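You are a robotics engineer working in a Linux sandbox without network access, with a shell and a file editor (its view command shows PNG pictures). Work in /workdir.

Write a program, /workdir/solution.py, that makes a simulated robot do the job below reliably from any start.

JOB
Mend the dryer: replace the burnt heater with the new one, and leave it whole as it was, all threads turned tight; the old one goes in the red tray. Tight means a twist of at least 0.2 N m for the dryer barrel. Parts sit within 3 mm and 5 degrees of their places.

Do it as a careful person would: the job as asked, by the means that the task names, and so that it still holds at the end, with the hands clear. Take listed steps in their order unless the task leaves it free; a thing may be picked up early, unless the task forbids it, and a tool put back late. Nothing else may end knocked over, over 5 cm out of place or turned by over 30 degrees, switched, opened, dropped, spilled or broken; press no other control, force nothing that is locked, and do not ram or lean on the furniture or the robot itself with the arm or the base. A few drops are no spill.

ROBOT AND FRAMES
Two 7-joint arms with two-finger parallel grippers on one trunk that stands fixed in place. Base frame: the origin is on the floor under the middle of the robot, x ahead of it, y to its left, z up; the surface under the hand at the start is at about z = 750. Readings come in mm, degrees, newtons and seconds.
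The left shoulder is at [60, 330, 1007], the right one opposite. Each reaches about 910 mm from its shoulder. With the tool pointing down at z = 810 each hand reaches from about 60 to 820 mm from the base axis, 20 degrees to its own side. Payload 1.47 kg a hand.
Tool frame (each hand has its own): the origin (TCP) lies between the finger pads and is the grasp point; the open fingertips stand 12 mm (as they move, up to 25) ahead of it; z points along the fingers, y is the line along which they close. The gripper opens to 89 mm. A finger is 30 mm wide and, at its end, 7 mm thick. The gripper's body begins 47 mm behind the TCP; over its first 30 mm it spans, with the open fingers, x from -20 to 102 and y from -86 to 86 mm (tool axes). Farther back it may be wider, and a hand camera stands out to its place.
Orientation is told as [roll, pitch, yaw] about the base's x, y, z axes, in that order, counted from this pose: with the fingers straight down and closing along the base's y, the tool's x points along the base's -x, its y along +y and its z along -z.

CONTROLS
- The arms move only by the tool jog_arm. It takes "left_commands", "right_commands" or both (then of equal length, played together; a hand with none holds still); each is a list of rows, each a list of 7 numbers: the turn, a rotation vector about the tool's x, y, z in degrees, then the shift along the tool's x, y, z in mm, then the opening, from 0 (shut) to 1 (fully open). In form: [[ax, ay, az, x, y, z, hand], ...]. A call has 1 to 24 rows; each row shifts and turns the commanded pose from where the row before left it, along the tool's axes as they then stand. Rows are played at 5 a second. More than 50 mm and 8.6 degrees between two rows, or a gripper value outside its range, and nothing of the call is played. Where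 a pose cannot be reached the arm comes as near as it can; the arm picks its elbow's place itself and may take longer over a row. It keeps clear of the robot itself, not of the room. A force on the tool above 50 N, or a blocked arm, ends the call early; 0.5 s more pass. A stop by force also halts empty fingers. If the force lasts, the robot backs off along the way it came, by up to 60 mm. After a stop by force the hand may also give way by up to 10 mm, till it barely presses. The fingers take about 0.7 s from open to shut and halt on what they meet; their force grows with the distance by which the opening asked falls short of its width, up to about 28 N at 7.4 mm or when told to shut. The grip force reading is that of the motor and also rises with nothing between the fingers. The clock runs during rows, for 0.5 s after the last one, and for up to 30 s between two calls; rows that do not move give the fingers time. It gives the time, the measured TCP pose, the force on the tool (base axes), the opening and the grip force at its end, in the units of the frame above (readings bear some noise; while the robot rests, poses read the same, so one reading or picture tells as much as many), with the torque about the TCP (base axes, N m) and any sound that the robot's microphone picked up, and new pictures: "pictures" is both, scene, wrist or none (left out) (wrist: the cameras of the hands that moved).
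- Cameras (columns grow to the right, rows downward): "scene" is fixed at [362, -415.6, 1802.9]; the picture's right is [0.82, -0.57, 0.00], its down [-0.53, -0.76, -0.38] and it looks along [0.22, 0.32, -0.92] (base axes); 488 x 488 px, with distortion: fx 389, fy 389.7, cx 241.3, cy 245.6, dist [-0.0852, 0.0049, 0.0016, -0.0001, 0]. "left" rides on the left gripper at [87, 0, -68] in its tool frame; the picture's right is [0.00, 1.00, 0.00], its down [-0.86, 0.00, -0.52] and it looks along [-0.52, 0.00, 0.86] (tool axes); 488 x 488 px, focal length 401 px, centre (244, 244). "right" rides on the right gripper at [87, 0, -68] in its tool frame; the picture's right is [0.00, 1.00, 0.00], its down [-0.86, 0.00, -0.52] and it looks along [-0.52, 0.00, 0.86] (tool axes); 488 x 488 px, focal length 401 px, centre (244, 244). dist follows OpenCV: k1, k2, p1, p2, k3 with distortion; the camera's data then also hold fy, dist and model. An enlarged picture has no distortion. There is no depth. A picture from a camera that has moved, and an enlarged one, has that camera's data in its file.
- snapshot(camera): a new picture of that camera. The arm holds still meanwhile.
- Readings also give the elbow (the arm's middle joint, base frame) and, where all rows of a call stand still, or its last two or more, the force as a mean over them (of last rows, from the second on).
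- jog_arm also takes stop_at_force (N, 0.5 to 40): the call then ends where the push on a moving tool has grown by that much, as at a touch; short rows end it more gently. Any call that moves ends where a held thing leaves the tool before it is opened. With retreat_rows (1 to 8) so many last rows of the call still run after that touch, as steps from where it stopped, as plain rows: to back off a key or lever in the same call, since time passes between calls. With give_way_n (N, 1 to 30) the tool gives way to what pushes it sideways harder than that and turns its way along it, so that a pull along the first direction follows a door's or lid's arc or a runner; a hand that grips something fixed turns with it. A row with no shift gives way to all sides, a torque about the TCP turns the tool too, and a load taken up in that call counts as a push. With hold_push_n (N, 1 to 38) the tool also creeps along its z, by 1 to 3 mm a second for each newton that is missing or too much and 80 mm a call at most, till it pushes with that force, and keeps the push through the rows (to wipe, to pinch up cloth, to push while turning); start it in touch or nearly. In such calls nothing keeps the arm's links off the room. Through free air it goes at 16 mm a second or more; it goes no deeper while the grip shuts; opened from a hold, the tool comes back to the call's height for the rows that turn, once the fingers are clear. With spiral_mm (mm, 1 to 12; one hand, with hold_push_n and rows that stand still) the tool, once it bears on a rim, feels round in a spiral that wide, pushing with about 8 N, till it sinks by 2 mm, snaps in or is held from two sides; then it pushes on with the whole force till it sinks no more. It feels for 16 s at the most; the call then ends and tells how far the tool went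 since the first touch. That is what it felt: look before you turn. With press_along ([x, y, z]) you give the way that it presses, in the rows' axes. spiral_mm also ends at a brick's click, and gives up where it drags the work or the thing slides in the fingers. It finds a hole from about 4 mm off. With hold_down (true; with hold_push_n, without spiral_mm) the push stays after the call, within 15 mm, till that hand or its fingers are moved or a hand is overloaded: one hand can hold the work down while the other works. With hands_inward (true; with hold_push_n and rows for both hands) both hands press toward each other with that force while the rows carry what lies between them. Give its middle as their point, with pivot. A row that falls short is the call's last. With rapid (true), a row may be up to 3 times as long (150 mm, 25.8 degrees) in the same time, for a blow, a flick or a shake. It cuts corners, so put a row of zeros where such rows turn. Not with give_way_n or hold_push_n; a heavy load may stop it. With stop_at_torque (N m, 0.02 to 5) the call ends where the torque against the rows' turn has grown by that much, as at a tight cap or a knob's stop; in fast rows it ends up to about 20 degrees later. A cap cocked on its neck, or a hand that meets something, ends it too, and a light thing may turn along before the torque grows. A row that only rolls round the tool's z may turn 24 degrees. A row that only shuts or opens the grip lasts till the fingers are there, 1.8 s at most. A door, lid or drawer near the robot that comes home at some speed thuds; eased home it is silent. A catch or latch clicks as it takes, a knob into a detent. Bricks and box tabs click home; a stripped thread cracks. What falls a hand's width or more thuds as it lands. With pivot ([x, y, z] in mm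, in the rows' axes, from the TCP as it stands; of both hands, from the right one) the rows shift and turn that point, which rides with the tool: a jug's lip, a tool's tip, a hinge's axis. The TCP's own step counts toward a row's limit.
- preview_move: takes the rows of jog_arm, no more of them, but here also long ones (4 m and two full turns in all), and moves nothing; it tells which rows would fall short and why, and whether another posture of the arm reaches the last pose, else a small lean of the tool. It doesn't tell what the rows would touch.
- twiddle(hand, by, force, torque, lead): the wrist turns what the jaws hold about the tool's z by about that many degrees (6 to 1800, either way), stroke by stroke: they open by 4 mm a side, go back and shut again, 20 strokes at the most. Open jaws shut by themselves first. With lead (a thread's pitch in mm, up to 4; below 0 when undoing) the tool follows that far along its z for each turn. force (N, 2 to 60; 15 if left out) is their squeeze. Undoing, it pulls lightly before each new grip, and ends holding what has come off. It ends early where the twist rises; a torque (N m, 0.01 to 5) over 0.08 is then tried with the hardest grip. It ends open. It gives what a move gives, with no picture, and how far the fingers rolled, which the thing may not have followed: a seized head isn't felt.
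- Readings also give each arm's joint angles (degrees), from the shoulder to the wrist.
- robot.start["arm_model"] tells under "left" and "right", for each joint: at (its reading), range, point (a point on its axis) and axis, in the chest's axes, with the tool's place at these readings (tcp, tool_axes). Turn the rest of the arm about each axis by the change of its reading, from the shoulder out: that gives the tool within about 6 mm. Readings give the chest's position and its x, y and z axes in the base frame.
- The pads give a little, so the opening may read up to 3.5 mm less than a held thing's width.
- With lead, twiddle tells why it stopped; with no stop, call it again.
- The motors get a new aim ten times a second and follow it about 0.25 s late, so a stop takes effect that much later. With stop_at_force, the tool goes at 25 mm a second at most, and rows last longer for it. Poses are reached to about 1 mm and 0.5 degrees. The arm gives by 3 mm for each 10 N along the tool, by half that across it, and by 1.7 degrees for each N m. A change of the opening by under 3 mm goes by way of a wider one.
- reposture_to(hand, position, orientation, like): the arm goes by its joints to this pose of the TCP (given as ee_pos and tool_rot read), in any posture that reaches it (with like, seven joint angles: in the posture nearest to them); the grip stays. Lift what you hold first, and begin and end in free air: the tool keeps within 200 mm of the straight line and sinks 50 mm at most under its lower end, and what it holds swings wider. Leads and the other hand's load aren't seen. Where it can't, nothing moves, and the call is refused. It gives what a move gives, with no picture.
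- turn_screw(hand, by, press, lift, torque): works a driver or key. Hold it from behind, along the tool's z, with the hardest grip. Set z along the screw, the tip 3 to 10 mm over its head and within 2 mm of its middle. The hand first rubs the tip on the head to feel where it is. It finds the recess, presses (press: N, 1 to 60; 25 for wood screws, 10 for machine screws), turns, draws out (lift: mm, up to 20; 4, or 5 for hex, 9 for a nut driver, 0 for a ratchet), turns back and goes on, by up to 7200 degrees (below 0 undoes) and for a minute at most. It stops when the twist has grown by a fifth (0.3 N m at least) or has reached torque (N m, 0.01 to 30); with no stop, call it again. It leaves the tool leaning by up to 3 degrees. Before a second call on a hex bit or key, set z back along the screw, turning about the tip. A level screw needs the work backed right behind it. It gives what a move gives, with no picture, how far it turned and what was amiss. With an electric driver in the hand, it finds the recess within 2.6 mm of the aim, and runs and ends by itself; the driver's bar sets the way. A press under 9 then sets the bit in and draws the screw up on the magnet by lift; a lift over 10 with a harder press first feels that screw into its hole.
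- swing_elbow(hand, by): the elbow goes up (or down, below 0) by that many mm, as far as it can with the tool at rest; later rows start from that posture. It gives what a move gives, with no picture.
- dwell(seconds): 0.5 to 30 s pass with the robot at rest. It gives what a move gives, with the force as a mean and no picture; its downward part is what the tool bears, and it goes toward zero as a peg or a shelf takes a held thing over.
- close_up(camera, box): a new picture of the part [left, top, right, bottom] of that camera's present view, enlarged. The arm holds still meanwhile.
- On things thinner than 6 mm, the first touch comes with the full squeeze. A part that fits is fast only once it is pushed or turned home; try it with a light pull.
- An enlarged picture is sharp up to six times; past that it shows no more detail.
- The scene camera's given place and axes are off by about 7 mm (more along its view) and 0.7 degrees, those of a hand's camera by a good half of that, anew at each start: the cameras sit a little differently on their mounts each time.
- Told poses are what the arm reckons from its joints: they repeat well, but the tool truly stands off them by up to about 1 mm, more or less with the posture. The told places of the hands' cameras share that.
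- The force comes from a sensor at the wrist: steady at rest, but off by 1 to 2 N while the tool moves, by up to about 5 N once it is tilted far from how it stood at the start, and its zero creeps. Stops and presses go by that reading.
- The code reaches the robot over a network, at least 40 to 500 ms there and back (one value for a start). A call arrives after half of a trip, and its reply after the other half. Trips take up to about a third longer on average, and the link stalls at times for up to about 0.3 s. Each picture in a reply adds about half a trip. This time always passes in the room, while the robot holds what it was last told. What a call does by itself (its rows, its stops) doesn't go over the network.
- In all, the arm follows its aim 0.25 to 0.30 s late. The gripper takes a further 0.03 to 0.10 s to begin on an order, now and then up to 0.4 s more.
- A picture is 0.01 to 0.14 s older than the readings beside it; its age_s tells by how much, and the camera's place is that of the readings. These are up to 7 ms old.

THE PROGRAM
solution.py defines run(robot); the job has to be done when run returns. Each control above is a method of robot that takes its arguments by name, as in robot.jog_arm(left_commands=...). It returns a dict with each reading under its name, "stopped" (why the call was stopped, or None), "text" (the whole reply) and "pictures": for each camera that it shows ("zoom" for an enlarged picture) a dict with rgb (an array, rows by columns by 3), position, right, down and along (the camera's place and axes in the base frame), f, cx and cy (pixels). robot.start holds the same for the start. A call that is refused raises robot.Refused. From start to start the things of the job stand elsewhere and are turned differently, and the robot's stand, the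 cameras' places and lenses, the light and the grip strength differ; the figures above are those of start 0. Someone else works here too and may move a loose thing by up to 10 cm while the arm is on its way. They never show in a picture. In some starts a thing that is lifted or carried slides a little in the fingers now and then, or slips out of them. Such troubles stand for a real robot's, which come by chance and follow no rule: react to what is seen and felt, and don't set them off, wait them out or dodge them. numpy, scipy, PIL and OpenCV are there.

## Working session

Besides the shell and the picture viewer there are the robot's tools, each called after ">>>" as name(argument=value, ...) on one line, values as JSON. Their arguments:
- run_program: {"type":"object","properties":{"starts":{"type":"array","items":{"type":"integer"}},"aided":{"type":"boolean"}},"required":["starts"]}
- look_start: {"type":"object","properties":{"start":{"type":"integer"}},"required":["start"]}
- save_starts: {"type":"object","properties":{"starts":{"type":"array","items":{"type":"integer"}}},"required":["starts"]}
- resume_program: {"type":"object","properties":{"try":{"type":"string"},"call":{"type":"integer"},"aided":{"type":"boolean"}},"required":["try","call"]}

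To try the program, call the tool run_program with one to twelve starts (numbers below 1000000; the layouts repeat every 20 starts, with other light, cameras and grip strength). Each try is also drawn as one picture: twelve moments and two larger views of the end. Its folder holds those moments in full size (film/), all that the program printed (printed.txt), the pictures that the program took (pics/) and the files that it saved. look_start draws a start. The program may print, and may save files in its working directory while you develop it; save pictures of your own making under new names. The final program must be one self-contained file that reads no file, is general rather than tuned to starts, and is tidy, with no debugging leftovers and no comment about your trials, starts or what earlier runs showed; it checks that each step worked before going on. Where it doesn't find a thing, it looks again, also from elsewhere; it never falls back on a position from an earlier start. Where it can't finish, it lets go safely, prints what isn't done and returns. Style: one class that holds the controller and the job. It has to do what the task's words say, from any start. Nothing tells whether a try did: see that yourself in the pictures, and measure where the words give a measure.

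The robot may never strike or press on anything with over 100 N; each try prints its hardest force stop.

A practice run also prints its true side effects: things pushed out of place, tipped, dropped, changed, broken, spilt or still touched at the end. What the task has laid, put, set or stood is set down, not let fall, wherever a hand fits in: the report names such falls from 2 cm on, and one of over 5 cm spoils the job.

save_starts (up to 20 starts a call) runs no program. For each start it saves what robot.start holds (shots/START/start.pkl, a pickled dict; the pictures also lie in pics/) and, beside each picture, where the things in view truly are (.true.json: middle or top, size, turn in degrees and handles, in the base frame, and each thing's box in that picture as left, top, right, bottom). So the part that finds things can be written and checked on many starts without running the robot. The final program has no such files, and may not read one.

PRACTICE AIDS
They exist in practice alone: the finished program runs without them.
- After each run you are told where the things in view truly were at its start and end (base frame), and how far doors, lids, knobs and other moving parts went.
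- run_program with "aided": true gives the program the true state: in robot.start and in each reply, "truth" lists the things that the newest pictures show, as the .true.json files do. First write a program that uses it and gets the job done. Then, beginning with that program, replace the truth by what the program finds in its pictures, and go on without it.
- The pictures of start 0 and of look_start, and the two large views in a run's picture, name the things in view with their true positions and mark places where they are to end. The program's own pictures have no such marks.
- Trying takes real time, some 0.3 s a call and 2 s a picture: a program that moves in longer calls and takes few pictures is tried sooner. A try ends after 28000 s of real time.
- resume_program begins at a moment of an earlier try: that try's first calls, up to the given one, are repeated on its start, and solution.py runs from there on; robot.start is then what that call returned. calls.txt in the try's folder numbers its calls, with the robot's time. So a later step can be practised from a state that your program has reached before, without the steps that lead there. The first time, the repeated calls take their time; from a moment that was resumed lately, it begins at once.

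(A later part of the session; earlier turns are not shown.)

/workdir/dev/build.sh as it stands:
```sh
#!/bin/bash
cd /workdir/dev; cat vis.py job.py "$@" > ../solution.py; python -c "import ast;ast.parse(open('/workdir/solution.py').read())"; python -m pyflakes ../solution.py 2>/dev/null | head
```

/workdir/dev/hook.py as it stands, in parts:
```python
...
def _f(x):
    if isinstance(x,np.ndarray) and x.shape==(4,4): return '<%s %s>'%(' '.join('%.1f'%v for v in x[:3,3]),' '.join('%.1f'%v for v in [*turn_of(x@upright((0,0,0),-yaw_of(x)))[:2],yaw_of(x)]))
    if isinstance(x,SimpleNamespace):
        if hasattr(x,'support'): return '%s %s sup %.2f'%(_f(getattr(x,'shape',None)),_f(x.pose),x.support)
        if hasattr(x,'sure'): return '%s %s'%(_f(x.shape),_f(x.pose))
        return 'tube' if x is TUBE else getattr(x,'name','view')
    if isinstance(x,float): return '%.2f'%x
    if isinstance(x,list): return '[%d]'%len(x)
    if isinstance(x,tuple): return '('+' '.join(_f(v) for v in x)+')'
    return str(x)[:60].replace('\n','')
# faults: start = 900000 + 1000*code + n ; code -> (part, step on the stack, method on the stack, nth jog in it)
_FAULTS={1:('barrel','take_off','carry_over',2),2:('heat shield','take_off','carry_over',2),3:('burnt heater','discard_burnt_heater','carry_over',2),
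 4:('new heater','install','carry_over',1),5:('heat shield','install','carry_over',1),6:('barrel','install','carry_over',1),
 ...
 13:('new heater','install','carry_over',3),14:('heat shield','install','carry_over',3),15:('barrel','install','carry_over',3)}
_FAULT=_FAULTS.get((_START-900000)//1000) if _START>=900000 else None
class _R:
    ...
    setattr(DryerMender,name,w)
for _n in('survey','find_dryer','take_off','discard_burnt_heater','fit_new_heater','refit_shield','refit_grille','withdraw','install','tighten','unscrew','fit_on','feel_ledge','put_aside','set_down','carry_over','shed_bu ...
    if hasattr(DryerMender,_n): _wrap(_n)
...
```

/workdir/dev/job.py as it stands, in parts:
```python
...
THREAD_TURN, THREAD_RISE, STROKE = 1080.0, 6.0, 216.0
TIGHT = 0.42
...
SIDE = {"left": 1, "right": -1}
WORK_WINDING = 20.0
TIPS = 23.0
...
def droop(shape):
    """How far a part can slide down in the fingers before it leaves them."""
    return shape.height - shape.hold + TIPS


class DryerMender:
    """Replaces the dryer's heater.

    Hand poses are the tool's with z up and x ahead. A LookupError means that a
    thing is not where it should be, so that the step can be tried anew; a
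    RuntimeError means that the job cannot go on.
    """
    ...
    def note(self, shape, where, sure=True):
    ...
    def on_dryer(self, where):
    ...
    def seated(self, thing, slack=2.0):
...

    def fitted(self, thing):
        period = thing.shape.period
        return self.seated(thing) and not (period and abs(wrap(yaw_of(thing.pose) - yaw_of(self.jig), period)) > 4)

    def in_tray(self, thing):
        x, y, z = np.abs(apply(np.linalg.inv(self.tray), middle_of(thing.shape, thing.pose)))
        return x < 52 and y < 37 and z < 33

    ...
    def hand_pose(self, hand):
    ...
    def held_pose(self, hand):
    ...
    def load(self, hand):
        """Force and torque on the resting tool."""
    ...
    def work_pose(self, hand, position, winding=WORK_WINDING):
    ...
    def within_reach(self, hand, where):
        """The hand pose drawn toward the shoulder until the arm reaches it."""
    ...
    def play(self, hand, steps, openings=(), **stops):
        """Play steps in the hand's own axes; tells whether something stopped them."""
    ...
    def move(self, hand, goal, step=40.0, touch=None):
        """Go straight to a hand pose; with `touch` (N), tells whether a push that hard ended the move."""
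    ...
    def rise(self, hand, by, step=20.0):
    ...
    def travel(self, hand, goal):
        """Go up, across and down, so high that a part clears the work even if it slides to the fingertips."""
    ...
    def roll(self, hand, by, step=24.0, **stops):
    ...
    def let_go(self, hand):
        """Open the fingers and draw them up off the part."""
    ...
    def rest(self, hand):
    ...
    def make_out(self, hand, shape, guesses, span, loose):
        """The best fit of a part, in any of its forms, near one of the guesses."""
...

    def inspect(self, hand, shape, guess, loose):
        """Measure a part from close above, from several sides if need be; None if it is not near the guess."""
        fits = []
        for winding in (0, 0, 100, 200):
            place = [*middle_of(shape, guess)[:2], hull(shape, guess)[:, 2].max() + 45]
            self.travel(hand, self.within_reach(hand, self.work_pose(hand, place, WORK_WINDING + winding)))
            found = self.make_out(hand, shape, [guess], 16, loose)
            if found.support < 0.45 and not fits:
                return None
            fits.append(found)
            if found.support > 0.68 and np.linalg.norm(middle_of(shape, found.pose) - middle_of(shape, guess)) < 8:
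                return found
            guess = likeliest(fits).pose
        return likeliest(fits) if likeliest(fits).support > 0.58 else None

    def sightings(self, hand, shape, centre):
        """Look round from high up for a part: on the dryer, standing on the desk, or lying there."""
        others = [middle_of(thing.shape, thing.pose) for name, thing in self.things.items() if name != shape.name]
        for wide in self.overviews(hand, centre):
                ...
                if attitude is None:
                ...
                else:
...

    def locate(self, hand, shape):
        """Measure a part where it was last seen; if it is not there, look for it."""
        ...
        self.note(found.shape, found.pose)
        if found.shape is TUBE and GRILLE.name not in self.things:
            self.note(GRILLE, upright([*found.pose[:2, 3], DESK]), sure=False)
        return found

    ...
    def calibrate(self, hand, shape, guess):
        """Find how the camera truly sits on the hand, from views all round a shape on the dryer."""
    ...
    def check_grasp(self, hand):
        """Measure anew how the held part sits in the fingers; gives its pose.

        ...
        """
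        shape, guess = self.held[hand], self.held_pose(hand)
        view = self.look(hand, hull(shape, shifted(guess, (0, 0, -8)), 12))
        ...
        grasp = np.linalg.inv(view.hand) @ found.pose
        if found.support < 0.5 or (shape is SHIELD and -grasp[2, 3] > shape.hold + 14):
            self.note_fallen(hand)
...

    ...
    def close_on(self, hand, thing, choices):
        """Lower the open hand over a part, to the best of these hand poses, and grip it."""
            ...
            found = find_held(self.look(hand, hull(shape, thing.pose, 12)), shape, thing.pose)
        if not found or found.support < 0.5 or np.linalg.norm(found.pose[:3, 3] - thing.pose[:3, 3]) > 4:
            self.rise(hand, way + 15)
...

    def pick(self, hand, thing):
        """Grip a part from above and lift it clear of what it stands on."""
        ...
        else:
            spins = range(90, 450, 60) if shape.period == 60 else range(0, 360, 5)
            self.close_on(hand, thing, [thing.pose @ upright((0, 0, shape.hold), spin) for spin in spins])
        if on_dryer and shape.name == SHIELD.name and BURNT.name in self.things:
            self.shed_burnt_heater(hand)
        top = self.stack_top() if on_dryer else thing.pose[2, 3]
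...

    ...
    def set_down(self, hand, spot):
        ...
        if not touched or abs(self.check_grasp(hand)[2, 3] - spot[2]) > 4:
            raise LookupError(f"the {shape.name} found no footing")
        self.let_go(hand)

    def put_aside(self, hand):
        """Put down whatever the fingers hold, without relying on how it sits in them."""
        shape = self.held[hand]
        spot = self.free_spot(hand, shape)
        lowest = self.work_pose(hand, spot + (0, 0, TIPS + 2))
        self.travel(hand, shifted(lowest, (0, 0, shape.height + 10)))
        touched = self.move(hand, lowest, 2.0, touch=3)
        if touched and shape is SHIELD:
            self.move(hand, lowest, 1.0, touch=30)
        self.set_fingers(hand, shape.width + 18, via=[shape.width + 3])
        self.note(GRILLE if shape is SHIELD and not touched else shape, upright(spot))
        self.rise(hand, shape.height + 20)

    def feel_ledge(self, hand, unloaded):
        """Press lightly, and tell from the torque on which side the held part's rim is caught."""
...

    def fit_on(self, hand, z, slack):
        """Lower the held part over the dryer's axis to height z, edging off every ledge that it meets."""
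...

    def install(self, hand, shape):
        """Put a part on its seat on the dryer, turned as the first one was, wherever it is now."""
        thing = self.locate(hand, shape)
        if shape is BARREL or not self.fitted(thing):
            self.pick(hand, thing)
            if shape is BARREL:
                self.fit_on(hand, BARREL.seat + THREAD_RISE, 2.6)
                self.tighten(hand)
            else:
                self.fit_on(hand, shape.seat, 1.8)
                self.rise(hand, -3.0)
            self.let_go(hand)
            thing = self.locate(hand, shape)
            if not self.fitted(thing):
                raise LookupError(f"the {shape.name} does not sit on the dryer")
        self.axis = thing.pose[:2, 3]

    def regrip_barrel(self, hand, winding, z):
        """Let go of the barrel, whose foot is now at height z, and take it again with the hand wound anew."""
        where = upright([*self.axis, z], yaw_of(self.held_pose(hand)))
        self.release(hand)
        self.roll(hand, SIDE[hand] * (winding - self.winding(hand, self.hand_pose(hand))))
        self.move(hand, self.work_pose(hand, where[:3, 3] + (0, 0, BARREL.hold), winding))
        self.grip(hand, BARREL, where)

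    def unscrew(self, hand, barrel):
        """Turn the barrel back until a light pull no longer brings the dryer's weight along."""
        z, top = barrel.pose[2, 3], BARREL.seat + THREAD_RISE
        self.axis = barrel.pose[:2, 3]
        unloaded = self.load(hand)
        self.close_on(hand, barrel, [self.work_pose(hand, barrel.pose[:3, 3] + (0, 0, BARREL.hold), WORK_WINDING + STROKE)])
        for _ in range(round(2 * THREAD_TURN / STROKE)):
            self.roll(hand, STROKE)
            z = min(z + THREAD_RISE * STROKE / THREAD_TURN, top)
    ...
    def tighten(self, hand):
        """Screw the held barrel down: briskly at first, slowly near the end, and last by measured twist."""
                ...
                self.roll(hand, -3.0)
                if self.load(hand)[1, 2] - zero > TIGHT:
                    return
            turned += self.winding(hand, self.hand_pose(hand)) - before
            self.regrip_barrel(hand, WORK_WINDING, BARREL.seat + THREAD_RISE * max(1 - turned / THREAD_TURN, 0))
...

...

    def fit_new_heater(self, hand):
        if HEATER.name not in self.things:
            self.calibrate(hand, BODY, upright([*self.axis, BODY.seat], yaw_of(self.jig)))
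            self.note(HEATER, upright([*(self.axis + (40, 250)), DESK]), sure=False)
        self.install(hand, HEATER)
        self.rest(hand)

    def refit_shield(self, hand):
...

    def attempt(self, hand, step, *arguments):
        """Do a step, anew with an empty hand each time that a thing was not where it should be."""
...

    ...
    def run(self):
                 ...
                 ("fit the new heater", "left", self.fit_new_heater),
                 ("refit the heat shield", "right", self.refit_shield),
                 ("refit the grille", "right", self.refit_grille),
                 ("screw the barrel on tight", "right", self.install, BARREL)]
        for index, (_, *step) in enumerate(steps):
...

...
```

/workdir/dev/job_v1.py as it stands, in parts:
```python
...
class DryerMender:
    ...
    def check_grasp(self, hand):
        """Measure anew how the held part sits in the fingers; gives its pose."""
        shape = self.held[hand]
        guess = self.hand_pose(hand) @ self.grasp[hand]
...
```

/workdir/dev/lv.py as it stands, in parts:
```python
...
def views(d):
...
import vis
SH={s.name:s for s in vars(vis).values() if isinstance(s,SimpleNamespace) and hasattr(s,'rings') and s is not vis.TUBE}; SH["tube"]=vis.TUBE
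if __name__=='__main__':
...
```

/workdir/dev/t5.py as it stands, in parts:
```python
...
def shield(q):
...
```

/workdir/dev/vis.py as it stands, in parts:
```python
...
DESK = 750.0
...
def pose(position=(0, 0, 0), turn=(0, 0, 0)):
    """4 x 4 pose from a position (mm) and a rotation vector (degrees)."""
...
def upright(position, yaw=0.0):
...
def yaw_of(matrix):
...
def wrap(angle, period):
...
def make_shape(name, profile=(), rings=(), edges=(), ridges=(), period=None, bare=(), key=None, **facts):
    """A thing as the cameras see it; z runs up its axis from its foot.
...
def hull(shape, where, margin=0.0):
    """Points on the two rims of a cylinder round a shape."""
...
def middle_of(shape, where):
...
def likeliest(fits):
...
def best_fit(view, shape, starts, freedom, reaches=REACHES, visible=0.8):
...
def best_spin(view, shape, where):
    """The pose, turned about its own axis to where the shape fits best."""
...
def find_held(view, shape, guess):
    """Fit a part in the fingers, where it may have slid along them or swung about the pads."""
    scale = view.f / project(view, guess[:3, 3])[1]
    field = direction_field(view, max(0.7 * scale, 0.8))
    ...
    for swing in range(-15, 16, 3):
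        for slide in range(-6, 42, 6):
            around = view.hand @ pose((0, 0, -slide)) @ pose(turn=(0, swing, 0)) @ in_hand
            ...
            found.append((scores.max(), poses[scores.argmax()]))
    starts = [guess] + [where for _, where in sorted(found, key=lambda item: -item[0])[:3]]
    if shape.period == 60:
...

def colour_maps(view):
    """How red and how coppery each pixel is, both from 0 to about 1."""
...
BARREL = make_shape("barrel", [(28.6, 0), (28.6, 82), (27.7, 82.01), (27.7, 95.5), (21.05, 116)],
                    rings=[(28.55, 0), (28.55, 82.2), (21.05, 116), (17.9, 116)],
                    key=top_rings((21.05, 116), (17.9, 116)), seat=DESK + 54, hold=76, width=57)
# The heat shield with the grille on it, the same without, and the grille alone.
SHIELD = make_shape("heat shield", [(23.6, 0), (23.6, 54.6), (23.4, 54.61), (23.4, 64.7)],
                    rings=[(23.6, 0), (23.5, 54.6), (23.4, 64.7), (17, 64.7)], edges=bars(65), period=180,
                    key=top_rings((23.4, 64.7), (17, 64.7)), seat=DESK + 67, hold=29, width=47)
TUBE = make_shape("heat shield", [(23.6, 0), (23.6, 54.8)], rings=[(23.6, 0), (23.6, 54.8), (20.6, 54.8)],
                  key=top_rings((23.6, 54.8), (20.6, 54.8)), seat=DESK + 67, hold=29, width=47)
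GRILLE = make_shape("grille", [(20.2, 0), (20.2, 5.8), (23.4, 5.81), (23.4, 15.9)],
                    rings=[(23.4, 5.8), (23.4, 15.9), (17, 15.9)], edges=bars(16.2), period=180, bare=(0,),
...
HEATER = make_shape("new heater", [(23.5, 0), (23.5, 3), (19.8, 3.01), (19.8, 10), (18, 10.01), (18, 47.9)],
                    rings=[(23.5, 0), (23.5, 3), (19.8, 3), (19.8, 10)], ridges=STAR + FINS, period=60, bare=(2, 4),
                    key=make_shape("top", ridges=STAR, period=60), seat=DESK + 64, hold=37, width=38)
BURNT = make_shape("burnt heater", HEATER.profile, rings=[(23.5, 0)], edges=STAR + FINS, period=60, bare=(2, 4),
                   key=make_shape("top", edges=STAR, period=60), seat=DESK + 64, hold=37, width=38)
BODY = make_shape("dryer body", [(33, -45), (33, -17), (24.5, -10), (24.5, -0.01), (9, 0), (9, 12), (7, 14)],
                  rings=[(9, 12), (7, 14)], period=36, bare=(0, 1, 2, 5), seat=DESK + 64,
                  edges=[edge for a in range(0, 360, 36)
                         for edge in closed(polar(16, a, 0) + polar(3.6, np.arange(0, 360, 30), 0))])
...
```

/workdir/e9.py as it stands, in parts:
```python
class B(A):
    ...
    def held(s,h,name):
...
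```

View /workdir/v.png

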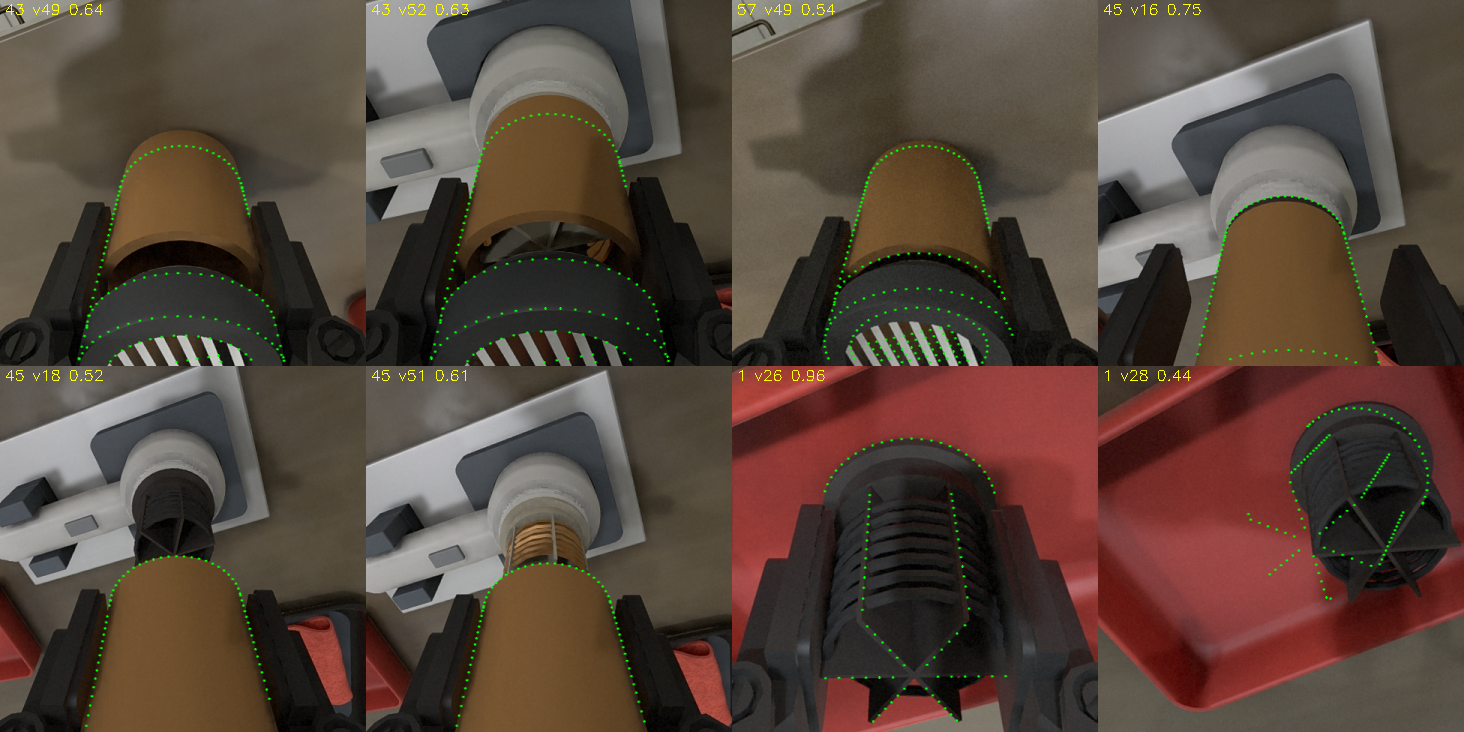

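```bash
cd /workdir/dev; awk '/^> discard/{f=1} f' ../runs/017_start1/log.txt | awk '/v26/{g=1} g' | head -24 | cut -c1-170; python - <<'E'
from lv import *
V=views('017_start1')
for n in (26,27,28,29): print(n,V[n].T.get('burnt heater',{}).get('centre'),V[n].T.get('red tray',{}).get('centre'))
E
```

```text
   ~ find_held v26 burnt heater <547.6 -334.2 755.6 0.1 -0.3 -105.1> sup 0.96 err [-1.6 -0.3  1.6] ttilt 1 tyaw -104.0 0.6s
  < grasp <-0.3 -0.3 -37.4 -0.4 -0.7 -89.3>
  .121 t248 r n3 548.3 -334.4 793.1 | 0.5 0.6 -15.8 F 0.2 0.0 -0.3 M -0.01 0.03 0.0 w 55.6 J7 -127  
  .122 t250 r n5 548.4 -333.8 849.1 | 0.2 0.7 -15.8 F 0.2 -0.1 -0.2 M 0.02 0.03 0.0 w 55.6 J7 -130  
 > locate_tray right [ 547.4 -334.4] call 122
  .123 t252 r n5 548.4 -333.9 925.0 | 0.2 0.7 -15.8 F 0.1 -0.2 -0.3 M 0.03 0.02 -0.01 w 55.6 J7 -133  
  .124 t255 r n9 456.8 -300.0 1089.8 | 0.2 -0.2 -19.8 F 0.3 -0.2 -0.1 M 0.02 0.04 -0.01 w 55.6 J7 -127  
  .125 t256 r n2 456.9 -300.0 1089.8 | 0.2 -0.2 -19.8 F 0.1 -0.2 -0.2 M 0.02 0.02 -0.01 w 88.4 J7 -127  
 > locate right burnt heater call 126
  > inspect right burnt heater <547.6 -334.2 755.7 0.1 -0.2 -105.1> True call 126
   .127 t260 r n7 546.9 -334.4 924.0 | -0.2 0.3 -20.0 F 0.1 0.0 -0.1 M 0.0 0.01 0.0 w 88.4 J7 -130  
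   .128 t261 r n5 548.1 -334.1 849.1 | -0.1 0.1 -20.0 F 0.2 -0.1 -0.2 M 0.01 0.03 -0.01 w 88.4 J7 -126  
   ~ find_near v28 burnt heater <546.9 -306.6 754.3 20.2 -11.3 -120.1> sup 0.44 err [ -3.7 -10.8  -1.6] ttilt 0 tyaw -104.0 1.4s
  .130 t265 r n5 548.1 -333.7 925.2 | 0.0 -0.1 -20.0 F 0.2 0.0 -0.2 M -0.01 0.03 -0.01 w 88.4 J7 -130  
  .131 t268 r n9 456.5 -299.5 1089.7 | -0.1 -0.1 -20.0 F 0.2 0.1 -0.2 M -0.01 0.04 -0.01 w 88.4 J7 -127  
  ~ rough v29 burnt heater standing [ 545. -304.] [ 761. -123.] [ 712. -139.] [ 844. -659.] [ 777. -156.] 6.6s
  ~ find_near v30 burnt heater <544.3 -304.6 755.7 0.0 0.0 14.1> sup 0.77 err [-1.7 -0.6  1.7] ttilt 0 tyaw -104.0 0.9s
  ~ find_near v31 burnt heater <755.6 -119.8 756.8 1.4 -5.9 20.4> sup 0.59  2.2s
  ~ find_near v32 burnt heater <728.2 -155.2 754.4 0.0 0.0 17.7> sup 0.47  2.4s
  ~ find_near v33 burnt heater <844.9 -648.7 756.0 -15.0 1.2 -28.3> sup 0.33  2.0s
  ~ find_near v34 burnt heater <772.8 -132.4 752.6 0.0 0.0 -17.2> sup 0.49  1.7s
  > inspect right burnt heater <544.3 -304.6 755.7 0.0 0.0 14.1> True call 137
   .138 t290 r n7 545.4 -304.4 924.6 | 0.0 -0.1 -20.0 F -0.1 -0.2 -0.2 M 0.02 -0.02 0.0 w 88.4 J7 -128  
   .139 t292 r n5 543.3 -304.5 849.1 | 0.0 -0.1 -20.0 F 0.0 -0.3 -0.2 M 0.03 0.01 0.0 w 88.4 J7 -124  
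26 [549.0, -334.0, 778.0] [548.0, -333.0, 765.0]
27 [549.0, -334.0, 778.0] [548.0, -333.0, 765.0]
28 [546.0, -304.0, 778.0] [548.0, -333.0, 765.0]
29 [546.0, -304.0, 778.0] [548.0, -333.0, 765.0]
```

```bash
cd /workdir/dev; python - <<'E'
v=open('vis.py').read()
a='''GRILLE = make_shape("grille"'''
b='''SLEEVE = make_shape("heat shield", SHIELD.profile, rings=[(23.6, 0), (23.5, 54.6)], bare=(2,))
GRILLE = make_shape("grille"'''
assert a in v
v=v.replace(a,b)
v=v.replace("# The heat shield with the grille on it, the same without, and the grille alone.","# The heat shield with the grille on it, without it, as it shows in the fingers, and the grille alone.")
a='''    """Fit a part in the fingers, where it may have slid along them or swung about the pads."""
'''
b=a+'''    shape = SLEEVE if shape is SHIELD else shape
'''
assert a in v
v=v.replace(a,b)
v=v.replace("for slide in range(-6, 42, 6):","for slide in range(-18, 48, 6):")
open('vis.py','w').write(v)
j=open('job.py').read()
def rep(a,b,n=1):
    global j
    assert j.count(a)==n,(a,j.count(a))
    j=j.replace(a,b)
def between(a,b,new):
    global j
    i=j.index(a); k=j.index(b,i); j=j[:i]+new+j[k:]
rep("WORK_WINDING = 20.0","WORK_WINDING = 30.0")
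between("    def fitted(self","    def in_tray",'''    def askew(self, thing):
        """By how much a part on the dryer is turned from its place."""
        return wrap(yaw_of(thing.pose) - yaw_of(self.jig), thing.shape.period) if thing.shape.period else 0.0

''')
rep('''    return shape.height - shape.hold + TIPS

''','''    return shape.height - shape.hold + TIPS


def grips(thing):
    """Hand poses that hold a standing part from above; a heater is held on two of its fins."""
    spins = range(90, 450, 60) if thing.shape.period == 60 else range(0, 360, 5)
    return [thing.pose @ upright((0, 0, thing.shape.hold), spin) for spin in spins]

''')
rep('''            spins = range(90, 450, 60) if shape.period == 60 else range(0, 360, 5)
            self.close_on(hand, thing, [thing.pose @ upright((0, 0, shape.hold), spin) for spin in spins])
        if on_dryer and shape.name == SHIELD.name and BURNT.name in self.things:
''','''            self.close_on(hand, thing, grips(thing))
        if on_dryer and shape.name == SHIELD.name and self.on_dryer(self.things[BURNT.name].pose):
''')
between("    def inspect(self","    def sightings",'''    def inspect(self, hand, shape, guess, loose):
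        """Measure a part from close above, from several sides if need be; None if it is not near the guess."""
        fits = []
        for winding in (0, 40, 120, 200):
            place = [*middle_of(shape, guess)[:2], hull(shape, guess)[:, 2].max() + 45]
            self.travel(hand, self.within_reach(hand, self.work_pose(hand, place, WORK_WINDING + winding)))
            found = self.make_out(hand, shape, [guess], 16, loose)
            if found.support < 0.45 and not fits:
                return None
            misses = np.linalg.norm([middle_of(shape, where) for where in [guess] + [other.pose for other in fits]]
                                    - middle_of(shape, found.pose), axis=1)
            if (found.support > 0.68 and misses[0] < 8) or (found.support > 0.55 and (misses[1:] < 2.5).any()):
                return found
            fits.append(found)
            guess = likeliest(fits).pose
        return None

''')
rep('''        if found.shape is TUBE and GRILLE.name not in self.things:
''','''        if found.shape is SHIELD:
            self.things.pop(GRILLE.name, None)
        if found.shape is TUBE and GRILLE.name not in self.things:
''')
between('''        """Measure anew how the held part sits''','''        shape, guess = self.held[hand], self.held_pose(hand)''','''        """Measure anew how the held part sits in the fingers; gives its pose."""
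''')
rep("(shape is SHIELD and -grasp[2, 3] > shape.hold + 14)","-grasp[2, 3] > shape.hold + droop(shape) - 24 + 10 * (shape is not SHIELD)") if 0 else None
rep("if found.support < 0.5 or (shape is SHIELD and -grasp[2, 3] > shape.hold + 14):","if found.support < 0.5 or (shape is SHIELD and -grasp[2, 3] > shape.height):")
rep("np.linalg.norm(found.pose[:3, 3] - thing.pose[:3, 3]) > 4:","np.linalg.norm(found.pose[:3, 3] - thing.pose[:3, 3]) > 5:")
rep('''            raise LookupError(f"the {shape.name} found no footing")
        self.let_go(hand)
''','''            raise LookupError(f"the {shape.name} found no footing")
        self.bed_down(hand, spot[2])

    def bed_down(self, hand, z):
        """Let go of a part that stands at height z.

        The pads catch the grille of a shield that slides; it is first pressed back into the shield.
        """
        slide = self.hand_pose(hand)[2, 3] - z - self.held[hand].hold
        if self.held[hand] is SHIELD and slide > 9:
            self.play(hand, [pose((0, 0, -1))] * round(slide), stop_at_force=35)
            self.rise(hand, 5.0)
        self.grasp[hand] = np.linalg.inv(self.hand_pose(hand)) @ upright([*self.held_pose(hand)[:2, 3], z],
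                                                                         yaw_of(self.held_pose(hand)))
        self.let_go(hand)
''')
between("        touched = self.move(hand, lowest, 2.0, touch=3)","    def feel_ledge",'''        if not self.move(hand, lowest, 2.0, touch=3) and shape is SHIELD:
            self.held[hand] = GRILLE
        self.grasp[hand] = pose()
        self.bed_down(hand, DESK)

''')
between("    def install(self","    def regrip_barrel",'''    def install(self, hand, shape):
        """Get a part onto its seat on the dryer, wherever it is now, after a look at what goes under it."""
        if not self.things[shape.name].sure:
            self.locate(hand, shape)
        if shape is not GRILLE and not self.on_dryer(self.things[shape.name].pose):
            if shape is HEATER:
                self.calibrate(hand, BODY, upright([*self.axis, BODY.seat], yaw_of(self.jig)))
            else:
                self.install(hand, SHIELD if shape is BARREL else HEATER)
        thing = self.locate(hand, shape)
        if shape is BARREL:
            self.pick(hand, thing)
            self.fit_on(hand, BARREL.seat + THREAD_RISE, 2.6)
            self.tighten(hand)
            thing = self.locate(hand, shape)
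        elif not self.seated(thing):
            self.pick(hand, thing)
            self.fit_on(hand, shape.seat, 1.8)
            self.rise(hand, -3.0)
            self.bed_down(hand, shape.seat)
            thing = self.locate(hand, shape)
        if self.seated(thing) and abs(self.askew(thing)) > 3:
            self.close_on(hand, thing, grips(thing))
            self.roll(hand, -self.askew(thing), 2.0)
            self.let_go(hand)
            thing = self.locate(hand, shape)
        if not self.seated(thing):
            raise LookupError(f"the {shape.name} does not sit on the dryer")
        self.axis = thing.pose[:2, 3]
        if thing.shape is TUBE:
            self.install(hand, GRILLE)

''')
rep('''                if self.load(hand)[1, 2] - zero > TIGHT:
                    return
''','''                if self.load(hand)[1, 2] - zero > TIGHT:
                    return self.let_go(hand)
''')
between("    def fit_new_heater","    def attempt",'''    def fit_new_heater(self, hand):
        if HEATER.name not in self.things:
            self.note(HEATER, upright([*(self.axis + (40, 250)), DESK]), sure=False)
        self.install(hand, HEATER)
        self.rest(hand)

''')
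rep('''                 ("refit the heat shield", "right", self.refit_shield),
                 ("refit the grille", "right", self.refit_grille),
''','''                 ("refit the heat shield and its grille", "right", self.install, SHIELD),
''')
open('job.py','w').write(j)
h=open('hook.py').read()
h=h.replace("'refit_shield','refit_grille',","'bed_down',").replace("return 'tube' if x is TUBE else","return 'tube' if x is TUBE else 'sleeve' if x is SLEEVE else")
open('hook.py','w').write(h)
E
sed -i 's/s is not vis.TUBE}; SH\["tube"\]=vis.TUBE/s is not vis.TUBE and s is not vis.SLEEVE}; SH["tube"]=vis.TUBE; SH["sleeve"]=vis.SLEEVE/' lv.py
./build.sh hook.py; python t12.py 017_start43 017_start45 017_start57 017_start48 | awk '{print $1,$2,$0}' | cut -d' ' -f3- | grep -v "^barrel\|^burnt\|^new" | awk 'NR<9 || NR>18' | cut -c1-150
```

```text
017_start43 16 old [0.36 0.64 0.4 ] 0.94 tilt 0.3 new [0.36 0.64 0.4 ] 0.94 tilt 0.3 true tilt 0 w 71.0
017_start43 18 old [ 0.57 -0.21  0.4 ] 0.67 tilt 0.5 new [ 0.57 -0.21  0.4 ] 0.76 tilt 0.5 true tilt 1 w 47
017_start43 19 old [ 0.55  0.24 -0.28] 0.74 tilt 2.0 new [ 0.62  0.21 -0.4 ] 0.82 tilt 2.0 true tilt 2 w 47
017_start43 20 old [ 0.51 -0.01  0.05] 0.70 tilt 0.4 new [ 0.62 -0.04 -0.12] 0.77 tilt 0.4 true tilt 0 w 47
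017_start43 48 old [ 0.77 -0.24  0.53] 0.94 tilt 0.1 new [ 0.77 -0.24  0.53] 0.94 tilt 0.1 true tilt 0 w 70.6
017_start43 49 old [ 0.32  0.54 13.01] 0.64 tilt 0.4 new [0.39 0.43 0.48] 0.86 tilt 0.2 true tilt 0 w 47
017_start43 50 old [-0.35  0.05 13.82] 0.61 tilt 0.9 new [ 0.02 -0.14  0.12] 0.89 tilt 0.2 true tilt 1 w 47
017_start43 51 old [ 0.31 -0.15 13.38] 0.60 tilt 0.2 new [ 0.36 -0.16 -0.13] 0.85 tilt 0.8 true tilt 1 w 47
017_start43 62 old [ 0.32  0.28 14.23] 0.62 tilt 0.3 new [0.66 0.14 0.69] 0.88 tilt 0.3 true tilt 0 w 47
017_start43 63 old [ 0.34  0.6  14.31] 0.61 tilt 0.2 new [0.53 0.56 0.76] 0.89 tilt 0.6 true tilt 0 w 47
017_start45 16 old [ 0.36 -0.41 -2.91] 0.75 tilt 0.3 new [ 0.33 -0.41  0.1 ] 0.95 tilt 0.3 true tilt 0 w 70.8
017_start45 18 old [ 0.65 -0.25 -1.62] 0.52 tilt 2.0 new [ 0.65 -0.25 -1.62] 0.75 tilt 2.0 true tilt 0 w 47
017_start45 19 old [ 1.29 -0.52 -0.94] 0.58 tilt 0.6 new [ 3.11 -1.43 -2.75] 0.83 tilt 3.1 true tilt 2 w 47
017_start45 20 old [ 0.8  -0.17 -0.72] 0.55 tilt 0.3 new [ 0.8  -0.17 -0.72] 0.76 tilt 0.3 true tilt 2 w 47
017_start45 48 old [-0.66  0.08  0.43] 0.66 tilt 0.1 new [-0.66  0.08  0.43] 0.91 tilt 0.1 true tilt 0 w 70.4
017_start45 49 old [-0.47 -0.47 -0.12] 0.63 tilt 0.3 new [-0.47 -0.47 -0.12] 0.85 tilt 0.3 true tilt 0 w 47
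017_start45 50 old [ 0.41 -0.4   0.27] 0.65 tilt 0.1 new [ 0.41 -0.4   0.27] 0.89 tilt 0.1 true tilt 0 w 47
017_start45 51 old [ 0.57 -0.23 -0.42] 0.61 tilt 0.1 new [ 0.57 -0.23 -0.42] 0.83 tilt 0.1 true tilt 0 w 47
017_start45 52 old [-0.28  0.25  0.83] 0.53 tilt 1.6 new [-0.28  0.25  0.83] 0.85 tilt 1.6 true tilt 0 w 47
017_start57 16 old [ 0.46 -0.18  0.48] 0.85 tilt 0.5 new [ 0.46 -0.18  0.48] 0.96 tilt 0.5 true tilt 0 w 70.8
017_start57 18 old [ 1.08 -0.66  0.25] 0.76 tilt 0.7 new [ 1.07 -0.65  0.27] 0.92 tilt 0.7 true tilt 0 w 47
017_start57 19 old [ 0.49 -0.22 -0.01] 0.75 tilt 0.4 new [ 0.28 -0.08  0.29] 0.87 tilt 0.6 true tilt 1 w 47
017_start57 20 old [-0.12  0.12 -0.28] 0.69 tilt 0.0 new [-0.12  0.12 -0.28] 0.79 tilt 0.0 true tilt 1 w 47
017_start57 48 old [-0.35  0.01  0.76] 0.83 tilt 0.3 new [-0.35  0.01  0.76] 0.92 tilt 0.3 true tilt 0 w 70.8
017_start57 49 old [-0.69  0.23  5.26] 0.54 tilt 0.6 new [ 0.3  -0.22  0.97] 0.76 tilt 3.1 true tilt 0 w 47
017_start57 53 old [0.3  0.1  0.69] 0.82 tilt 0.6 new [0.3  0.1  0.69] 0.91 tilt 0.6 true tilt 0 w 71.3
017_start57 54 old [ 0.04 -0.95 -0.1 ] 0.70 tilt 1.0 new [ 0.04 -0.95 -0.1 ] 0.86 tilt 1.0 true tilt 0 w 47
017_start57 55 old [ 1.21 -0.25 -0.47] 0.70 tilt 0.2 new [ 1.14 -0.21 -0.38] 0.89 tilt 0.2 true tilt 1 w 47
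017_start57 56 old [ 0.91 -1.14 -0.59] 0.68 tilt 0.5 new [ 0.91 -1.14 -0.59] 0.82 tilt 0.5 true tilt 1 w 47
017_start57 57 old [ 1.15 -0.79 -0.51] 0.65 tilt 0.2 new [ 1.15 -0.79 -0.51] 0.85 tilt 0.2 true tilt 1 w 47
017_start57 58 old [ 0.77 -0.52 -0.75] 0.65 tilt 0.4 new [ 0.77 -0.52 -0.75] 0.87 tilt 0.4 true tilt 1 w 47
017_start48 16 old [0.64 0.79 0.65] 0.94 tilt 0.7 new [0.64 0.79 0.65] 0.94 tilt 0.7 true tilt 0 w 70.3
017_start48 18 old [0.37 0.76 0.01] 0.71 tilt 1.3 new [0.37 0.76 0.01] 0.84 tilt 1.3 true tilt 0 w 47
017_start48 19 old [ 0.48  0.35 -1.21] 0.71 tilt 0.3 new [ 0.03  0.51 -0.62] 0.83 tilt 0.7 true tilt 1 w 47
017_start48 20 old [ 0.8  -0.29 -0.58] 0.66 tilt 0.2 new [ 0.8  -0.29 -0.58] 0.77 tilt 0.2 true tilt 1 w 47
017_start48 50 old [0.31 0.06 0.51] 0.91 tilt 0.4 new [0.31 0.06 0.51] 0.91 tilt 0.4 true tilt 0 w 70.7
017_start48 51 old [ 1.17  0.16 -0.74] 0.73 tilt 1.0 new [ 1.17  0.16 -0.74] 0.85 tilt 1.0 true tilt 0 w 47
017_start48 52 old [ 0.51  0.21 -0.47] 0.65 tilt 0.4 new [ 0.51  0.21 -0.47] 0.79 tilt 0.4 true tilt 1 w 47
017_start48 53 old [ 0.84  0.59 -0.22] 0.62 tilt 0.3 new [ 0.84  0.59 -0.22] 0.74 tilt 0.3 true tilt 1 w 47
017_start48 54 old [ 0.15 -0.2   0.3 ] 0.65 tilt 0.6 new [ 0.15 -0.2   0.3 ] 0.79 tilt 0.6 true tilt 0 w 47
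heat shield 50 [0.51 0.34 4.58 0.68 0.55 0.35 0.52 0.86] [0.52 0.74]
```

```bash
cd /workdir/dev; python - <<'E'
v=open('vis.py').read()
i=v.index("    starts = [guess] + [where for _, where in sorted(found"); k=v.index("def colour_maps")
v=v[:i]+'''    starts = [where for _, where in sorted(found, key=lambda item: -item[0])[:3]]
    if shape.period == 60:
        starts += [best_spin(view, shape, where) for where in (guess, starts[0])]
    freedom, reaches = [3, 3, 3, 3, 3, 3 if shape.period == 60 else 0], (1.0, 0.8, 0.6, 0.4, 0.3)
    kept, slid = (best_fit(view, shape, poses, freedom, reaches, 0.3) for poses in ([guess], starts))
    return slid if slid.support > kept.support + 0.06 else kept


'''+v[k:]
v=v.replace("hold=29","hold=32")
open('vis.py','w').write(v)
j=open('job.py').read()
a='''        if self.held[hand] is SHIELD and slide > 9:
            self.play(hand, [pose((0, 0, -1))] * round(slide), stop_at_force=35)
'''
b='''        if self.held[hand] is SHIELD and slide > 6:
            self.play(hand, [pose((0, 0, -1))] * round(slide + 4), stop_at_force=35)
'''
assert a in j
j=j.replace(a,b)
open('job.py','w').write(j)
h=open('hook.py').read()
print(h[h.index('_FAULTS='):h.index('_FAULT=_F')])
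E
./build.sh hook.py; python t12.py 017_start43 017_start45 017_start57 017_start42| grep -v "^017"; grep -A8 "> carry_over" ../runs/017_start44/log.txt | grep "^ *\.\|carry_over" | cut -c1-70 | head -40
```

```text
_FAULTS={1:('barrel','take_off','carry_over',2),2:('heat shield','take_off','carry_over',2),3:('burnt heater','discard_burnt_heater','carry_over',2),
 4:('new heater','install','carry_over',1),5:('heat shield','install','carry_over',1),6:('barrel','install','carry_over',1),
 7:('new heater','install','carry_over',2),8:('heat shield','install','carry_over',2),9:('barrel','install','carry_over',2),
 10:('barrel','take_off','carry_over',1),11:('heat shield','take_off','carry_over',1),12:('burnt heater','discard_burnt_heater','carry_over',1),
 13:('new heater','install','carry_over',3),14:('heat shield','install','carry_over',3),15:('barrel','install','carry_over',3)}

barrel 26 [0.39 0.33 0.43 0.91 0.39 0.33 0.45 0.91] [0.77 0.77]
heat shield 50 [0.49 0.32 4.58 0.7  0.48 0.3  0.49 0.86] [0.52 0.75]
burnt heater 16 [0.45 0.41 0.89 0.9  0.46 0.4  0.9  0.9 ] [0.8 0.8]
new heater 20 [0.5  0.38 0.47 0.82 0.53 0.38 0.52 0.82] [0.7 0.7]
  > carry_over right [72] call 59
   .60 t114 r n4 429.7 -36.4 1024.4 | 0.0 0.1 0.1 F 0.2 0.1 -0.7 M -0.
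   .61 t117 r n9 374.1 -285.4 1023.4 | 0.2 -0.2 -20.5 F 0.2 0.0 -0.6 M
   .62 t119 r n7 374.0 -286.3 895.1 | 0.0 0.0 -20.7 F -0.1 0.0 -0.4 M 
  < carry_over <374.9 -286.0 750.0 -0.0 -0.0 -90.0>
  .64 t123 r n14 373.8 -286.6 840.0 | -0.4 0.3 -20.2 F 0.3 -0.2 -0.4 M
  > carry_over right [72] call 86
   .87 t161 r n4 430.5 -35.6 955.9 | -0.1 0.0 -19.9 F 0.0 0.1 -0.2 M -
   .88 t164 r n12 347.0 -421.2 956.7 | 0.0 -0.4 -19.7 F 0.0 0.1 -0.3 M
   .89 t166 r n6 344.8 -420.7 843.1 | 0.1 -0.4 -19.8 F 0.0 0.0 0.0 M 0
  < carry_over <344.9 -421.0 750.0 0.0 0.0 -90.0>
  .91 t170 r n13 345.3 -421.5 793.8 | -0.4 -0.1 -20.3 F 0.0 0.1 -0.2 M
  > carry_over right [72] call 113
   .114 t207 r n4 430.4 -34.5 939.6 | -0.4 -0.1 -2.2 F 0.1 -0.1 -0.2 M
   .115 t212 r n22 497.5 -287.9 938.0 | 0.3 0.9 -155.6 F 0.0 0.1 -0.2 
   .116 t214 r n6 498.0 -287.3 830.5 | 0.2 1.1 -155.6 F -0.1 0.0 -0.3 
  < carry_over <499.8 -286.7 754.0 -0.0 0.0 115.0>
  .118 t217 r n7 497.9 -287.6 806.0 | -0.3 1.0 -158.0 F 0.1 0.2 0.0 M 
   > carry_over left [6] 14.00 call 164
    .165 t309 l n6 477.5 237.1 939.5 | 0.2 -0.1 23.6 F 0.1 0.1 0.3 M -
    .166 t311 l n9 430.0 -34.5 938.5 | 0.6 -0.1 0.4 F -0.1 0.2 0.1 M -
    .167 t313 l n4 429.7 -34.6 904.9 | 0.0 0.2 0.0 F -0.2 0.0 0.2 M 0.
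   < carry_over <429.4 -34.3 814.0 -0.0 -0.0 -30.1>
   .169 t316 l n7 431.3 -34.5 877.4 | 0.3 -0.1 0.6 F -0.4 -0.1 0.0 M 0
   > carry_over right [2] 45.30 call 200
    .201 t371 r n7 344.9 -420.7 956.6 | 0.0 0.1 -20.0 F 0.1 0.3 -0.2 M
    .202 t375 r n16 430.6 -35.7 954.9 | 0.4 0.0 -20.1 F -0.1 0.0 0.0 M
   < carry_over <430.5 -35.3 817.0 -0.0 -0.0 -90.1>
   .204 t380 r n14 430.9 -35.3 901.4 | 0.4 -0.1 -20.1 F 0.3 0.3 0.0 M 
   .205 t381 r n3 431.3 -35.6 899.3 | 0.1 -0.5 -20.1 F 0.1 0.1 0.0 M -
  > carry_over right [72] 72.21 call 233
   .234 t428 r n8 373.5 -286.7 1024.0 | 0.0 0.4 -19.9 F -0.2 0.0 -0.3 
   .235 t431 r n11 431.0 -34.6 1026.3 | 0.5 -0.6 -20.1 F -0.1 0.0 -0.3
  < carry_over <431.6 -35.2 810.0 0.0 0.0 -90.1>
  .237 t436 r n14 430.6 -36.0 970.3 | 0.2 0.2 -20.2 F 0.2 0.2 -0.3 M -
  .238 t437 r n3 431.5 -35.3 968.3 | 0.2 0.2 -20.2 F -0.1 0.2 -0.3 M -
```

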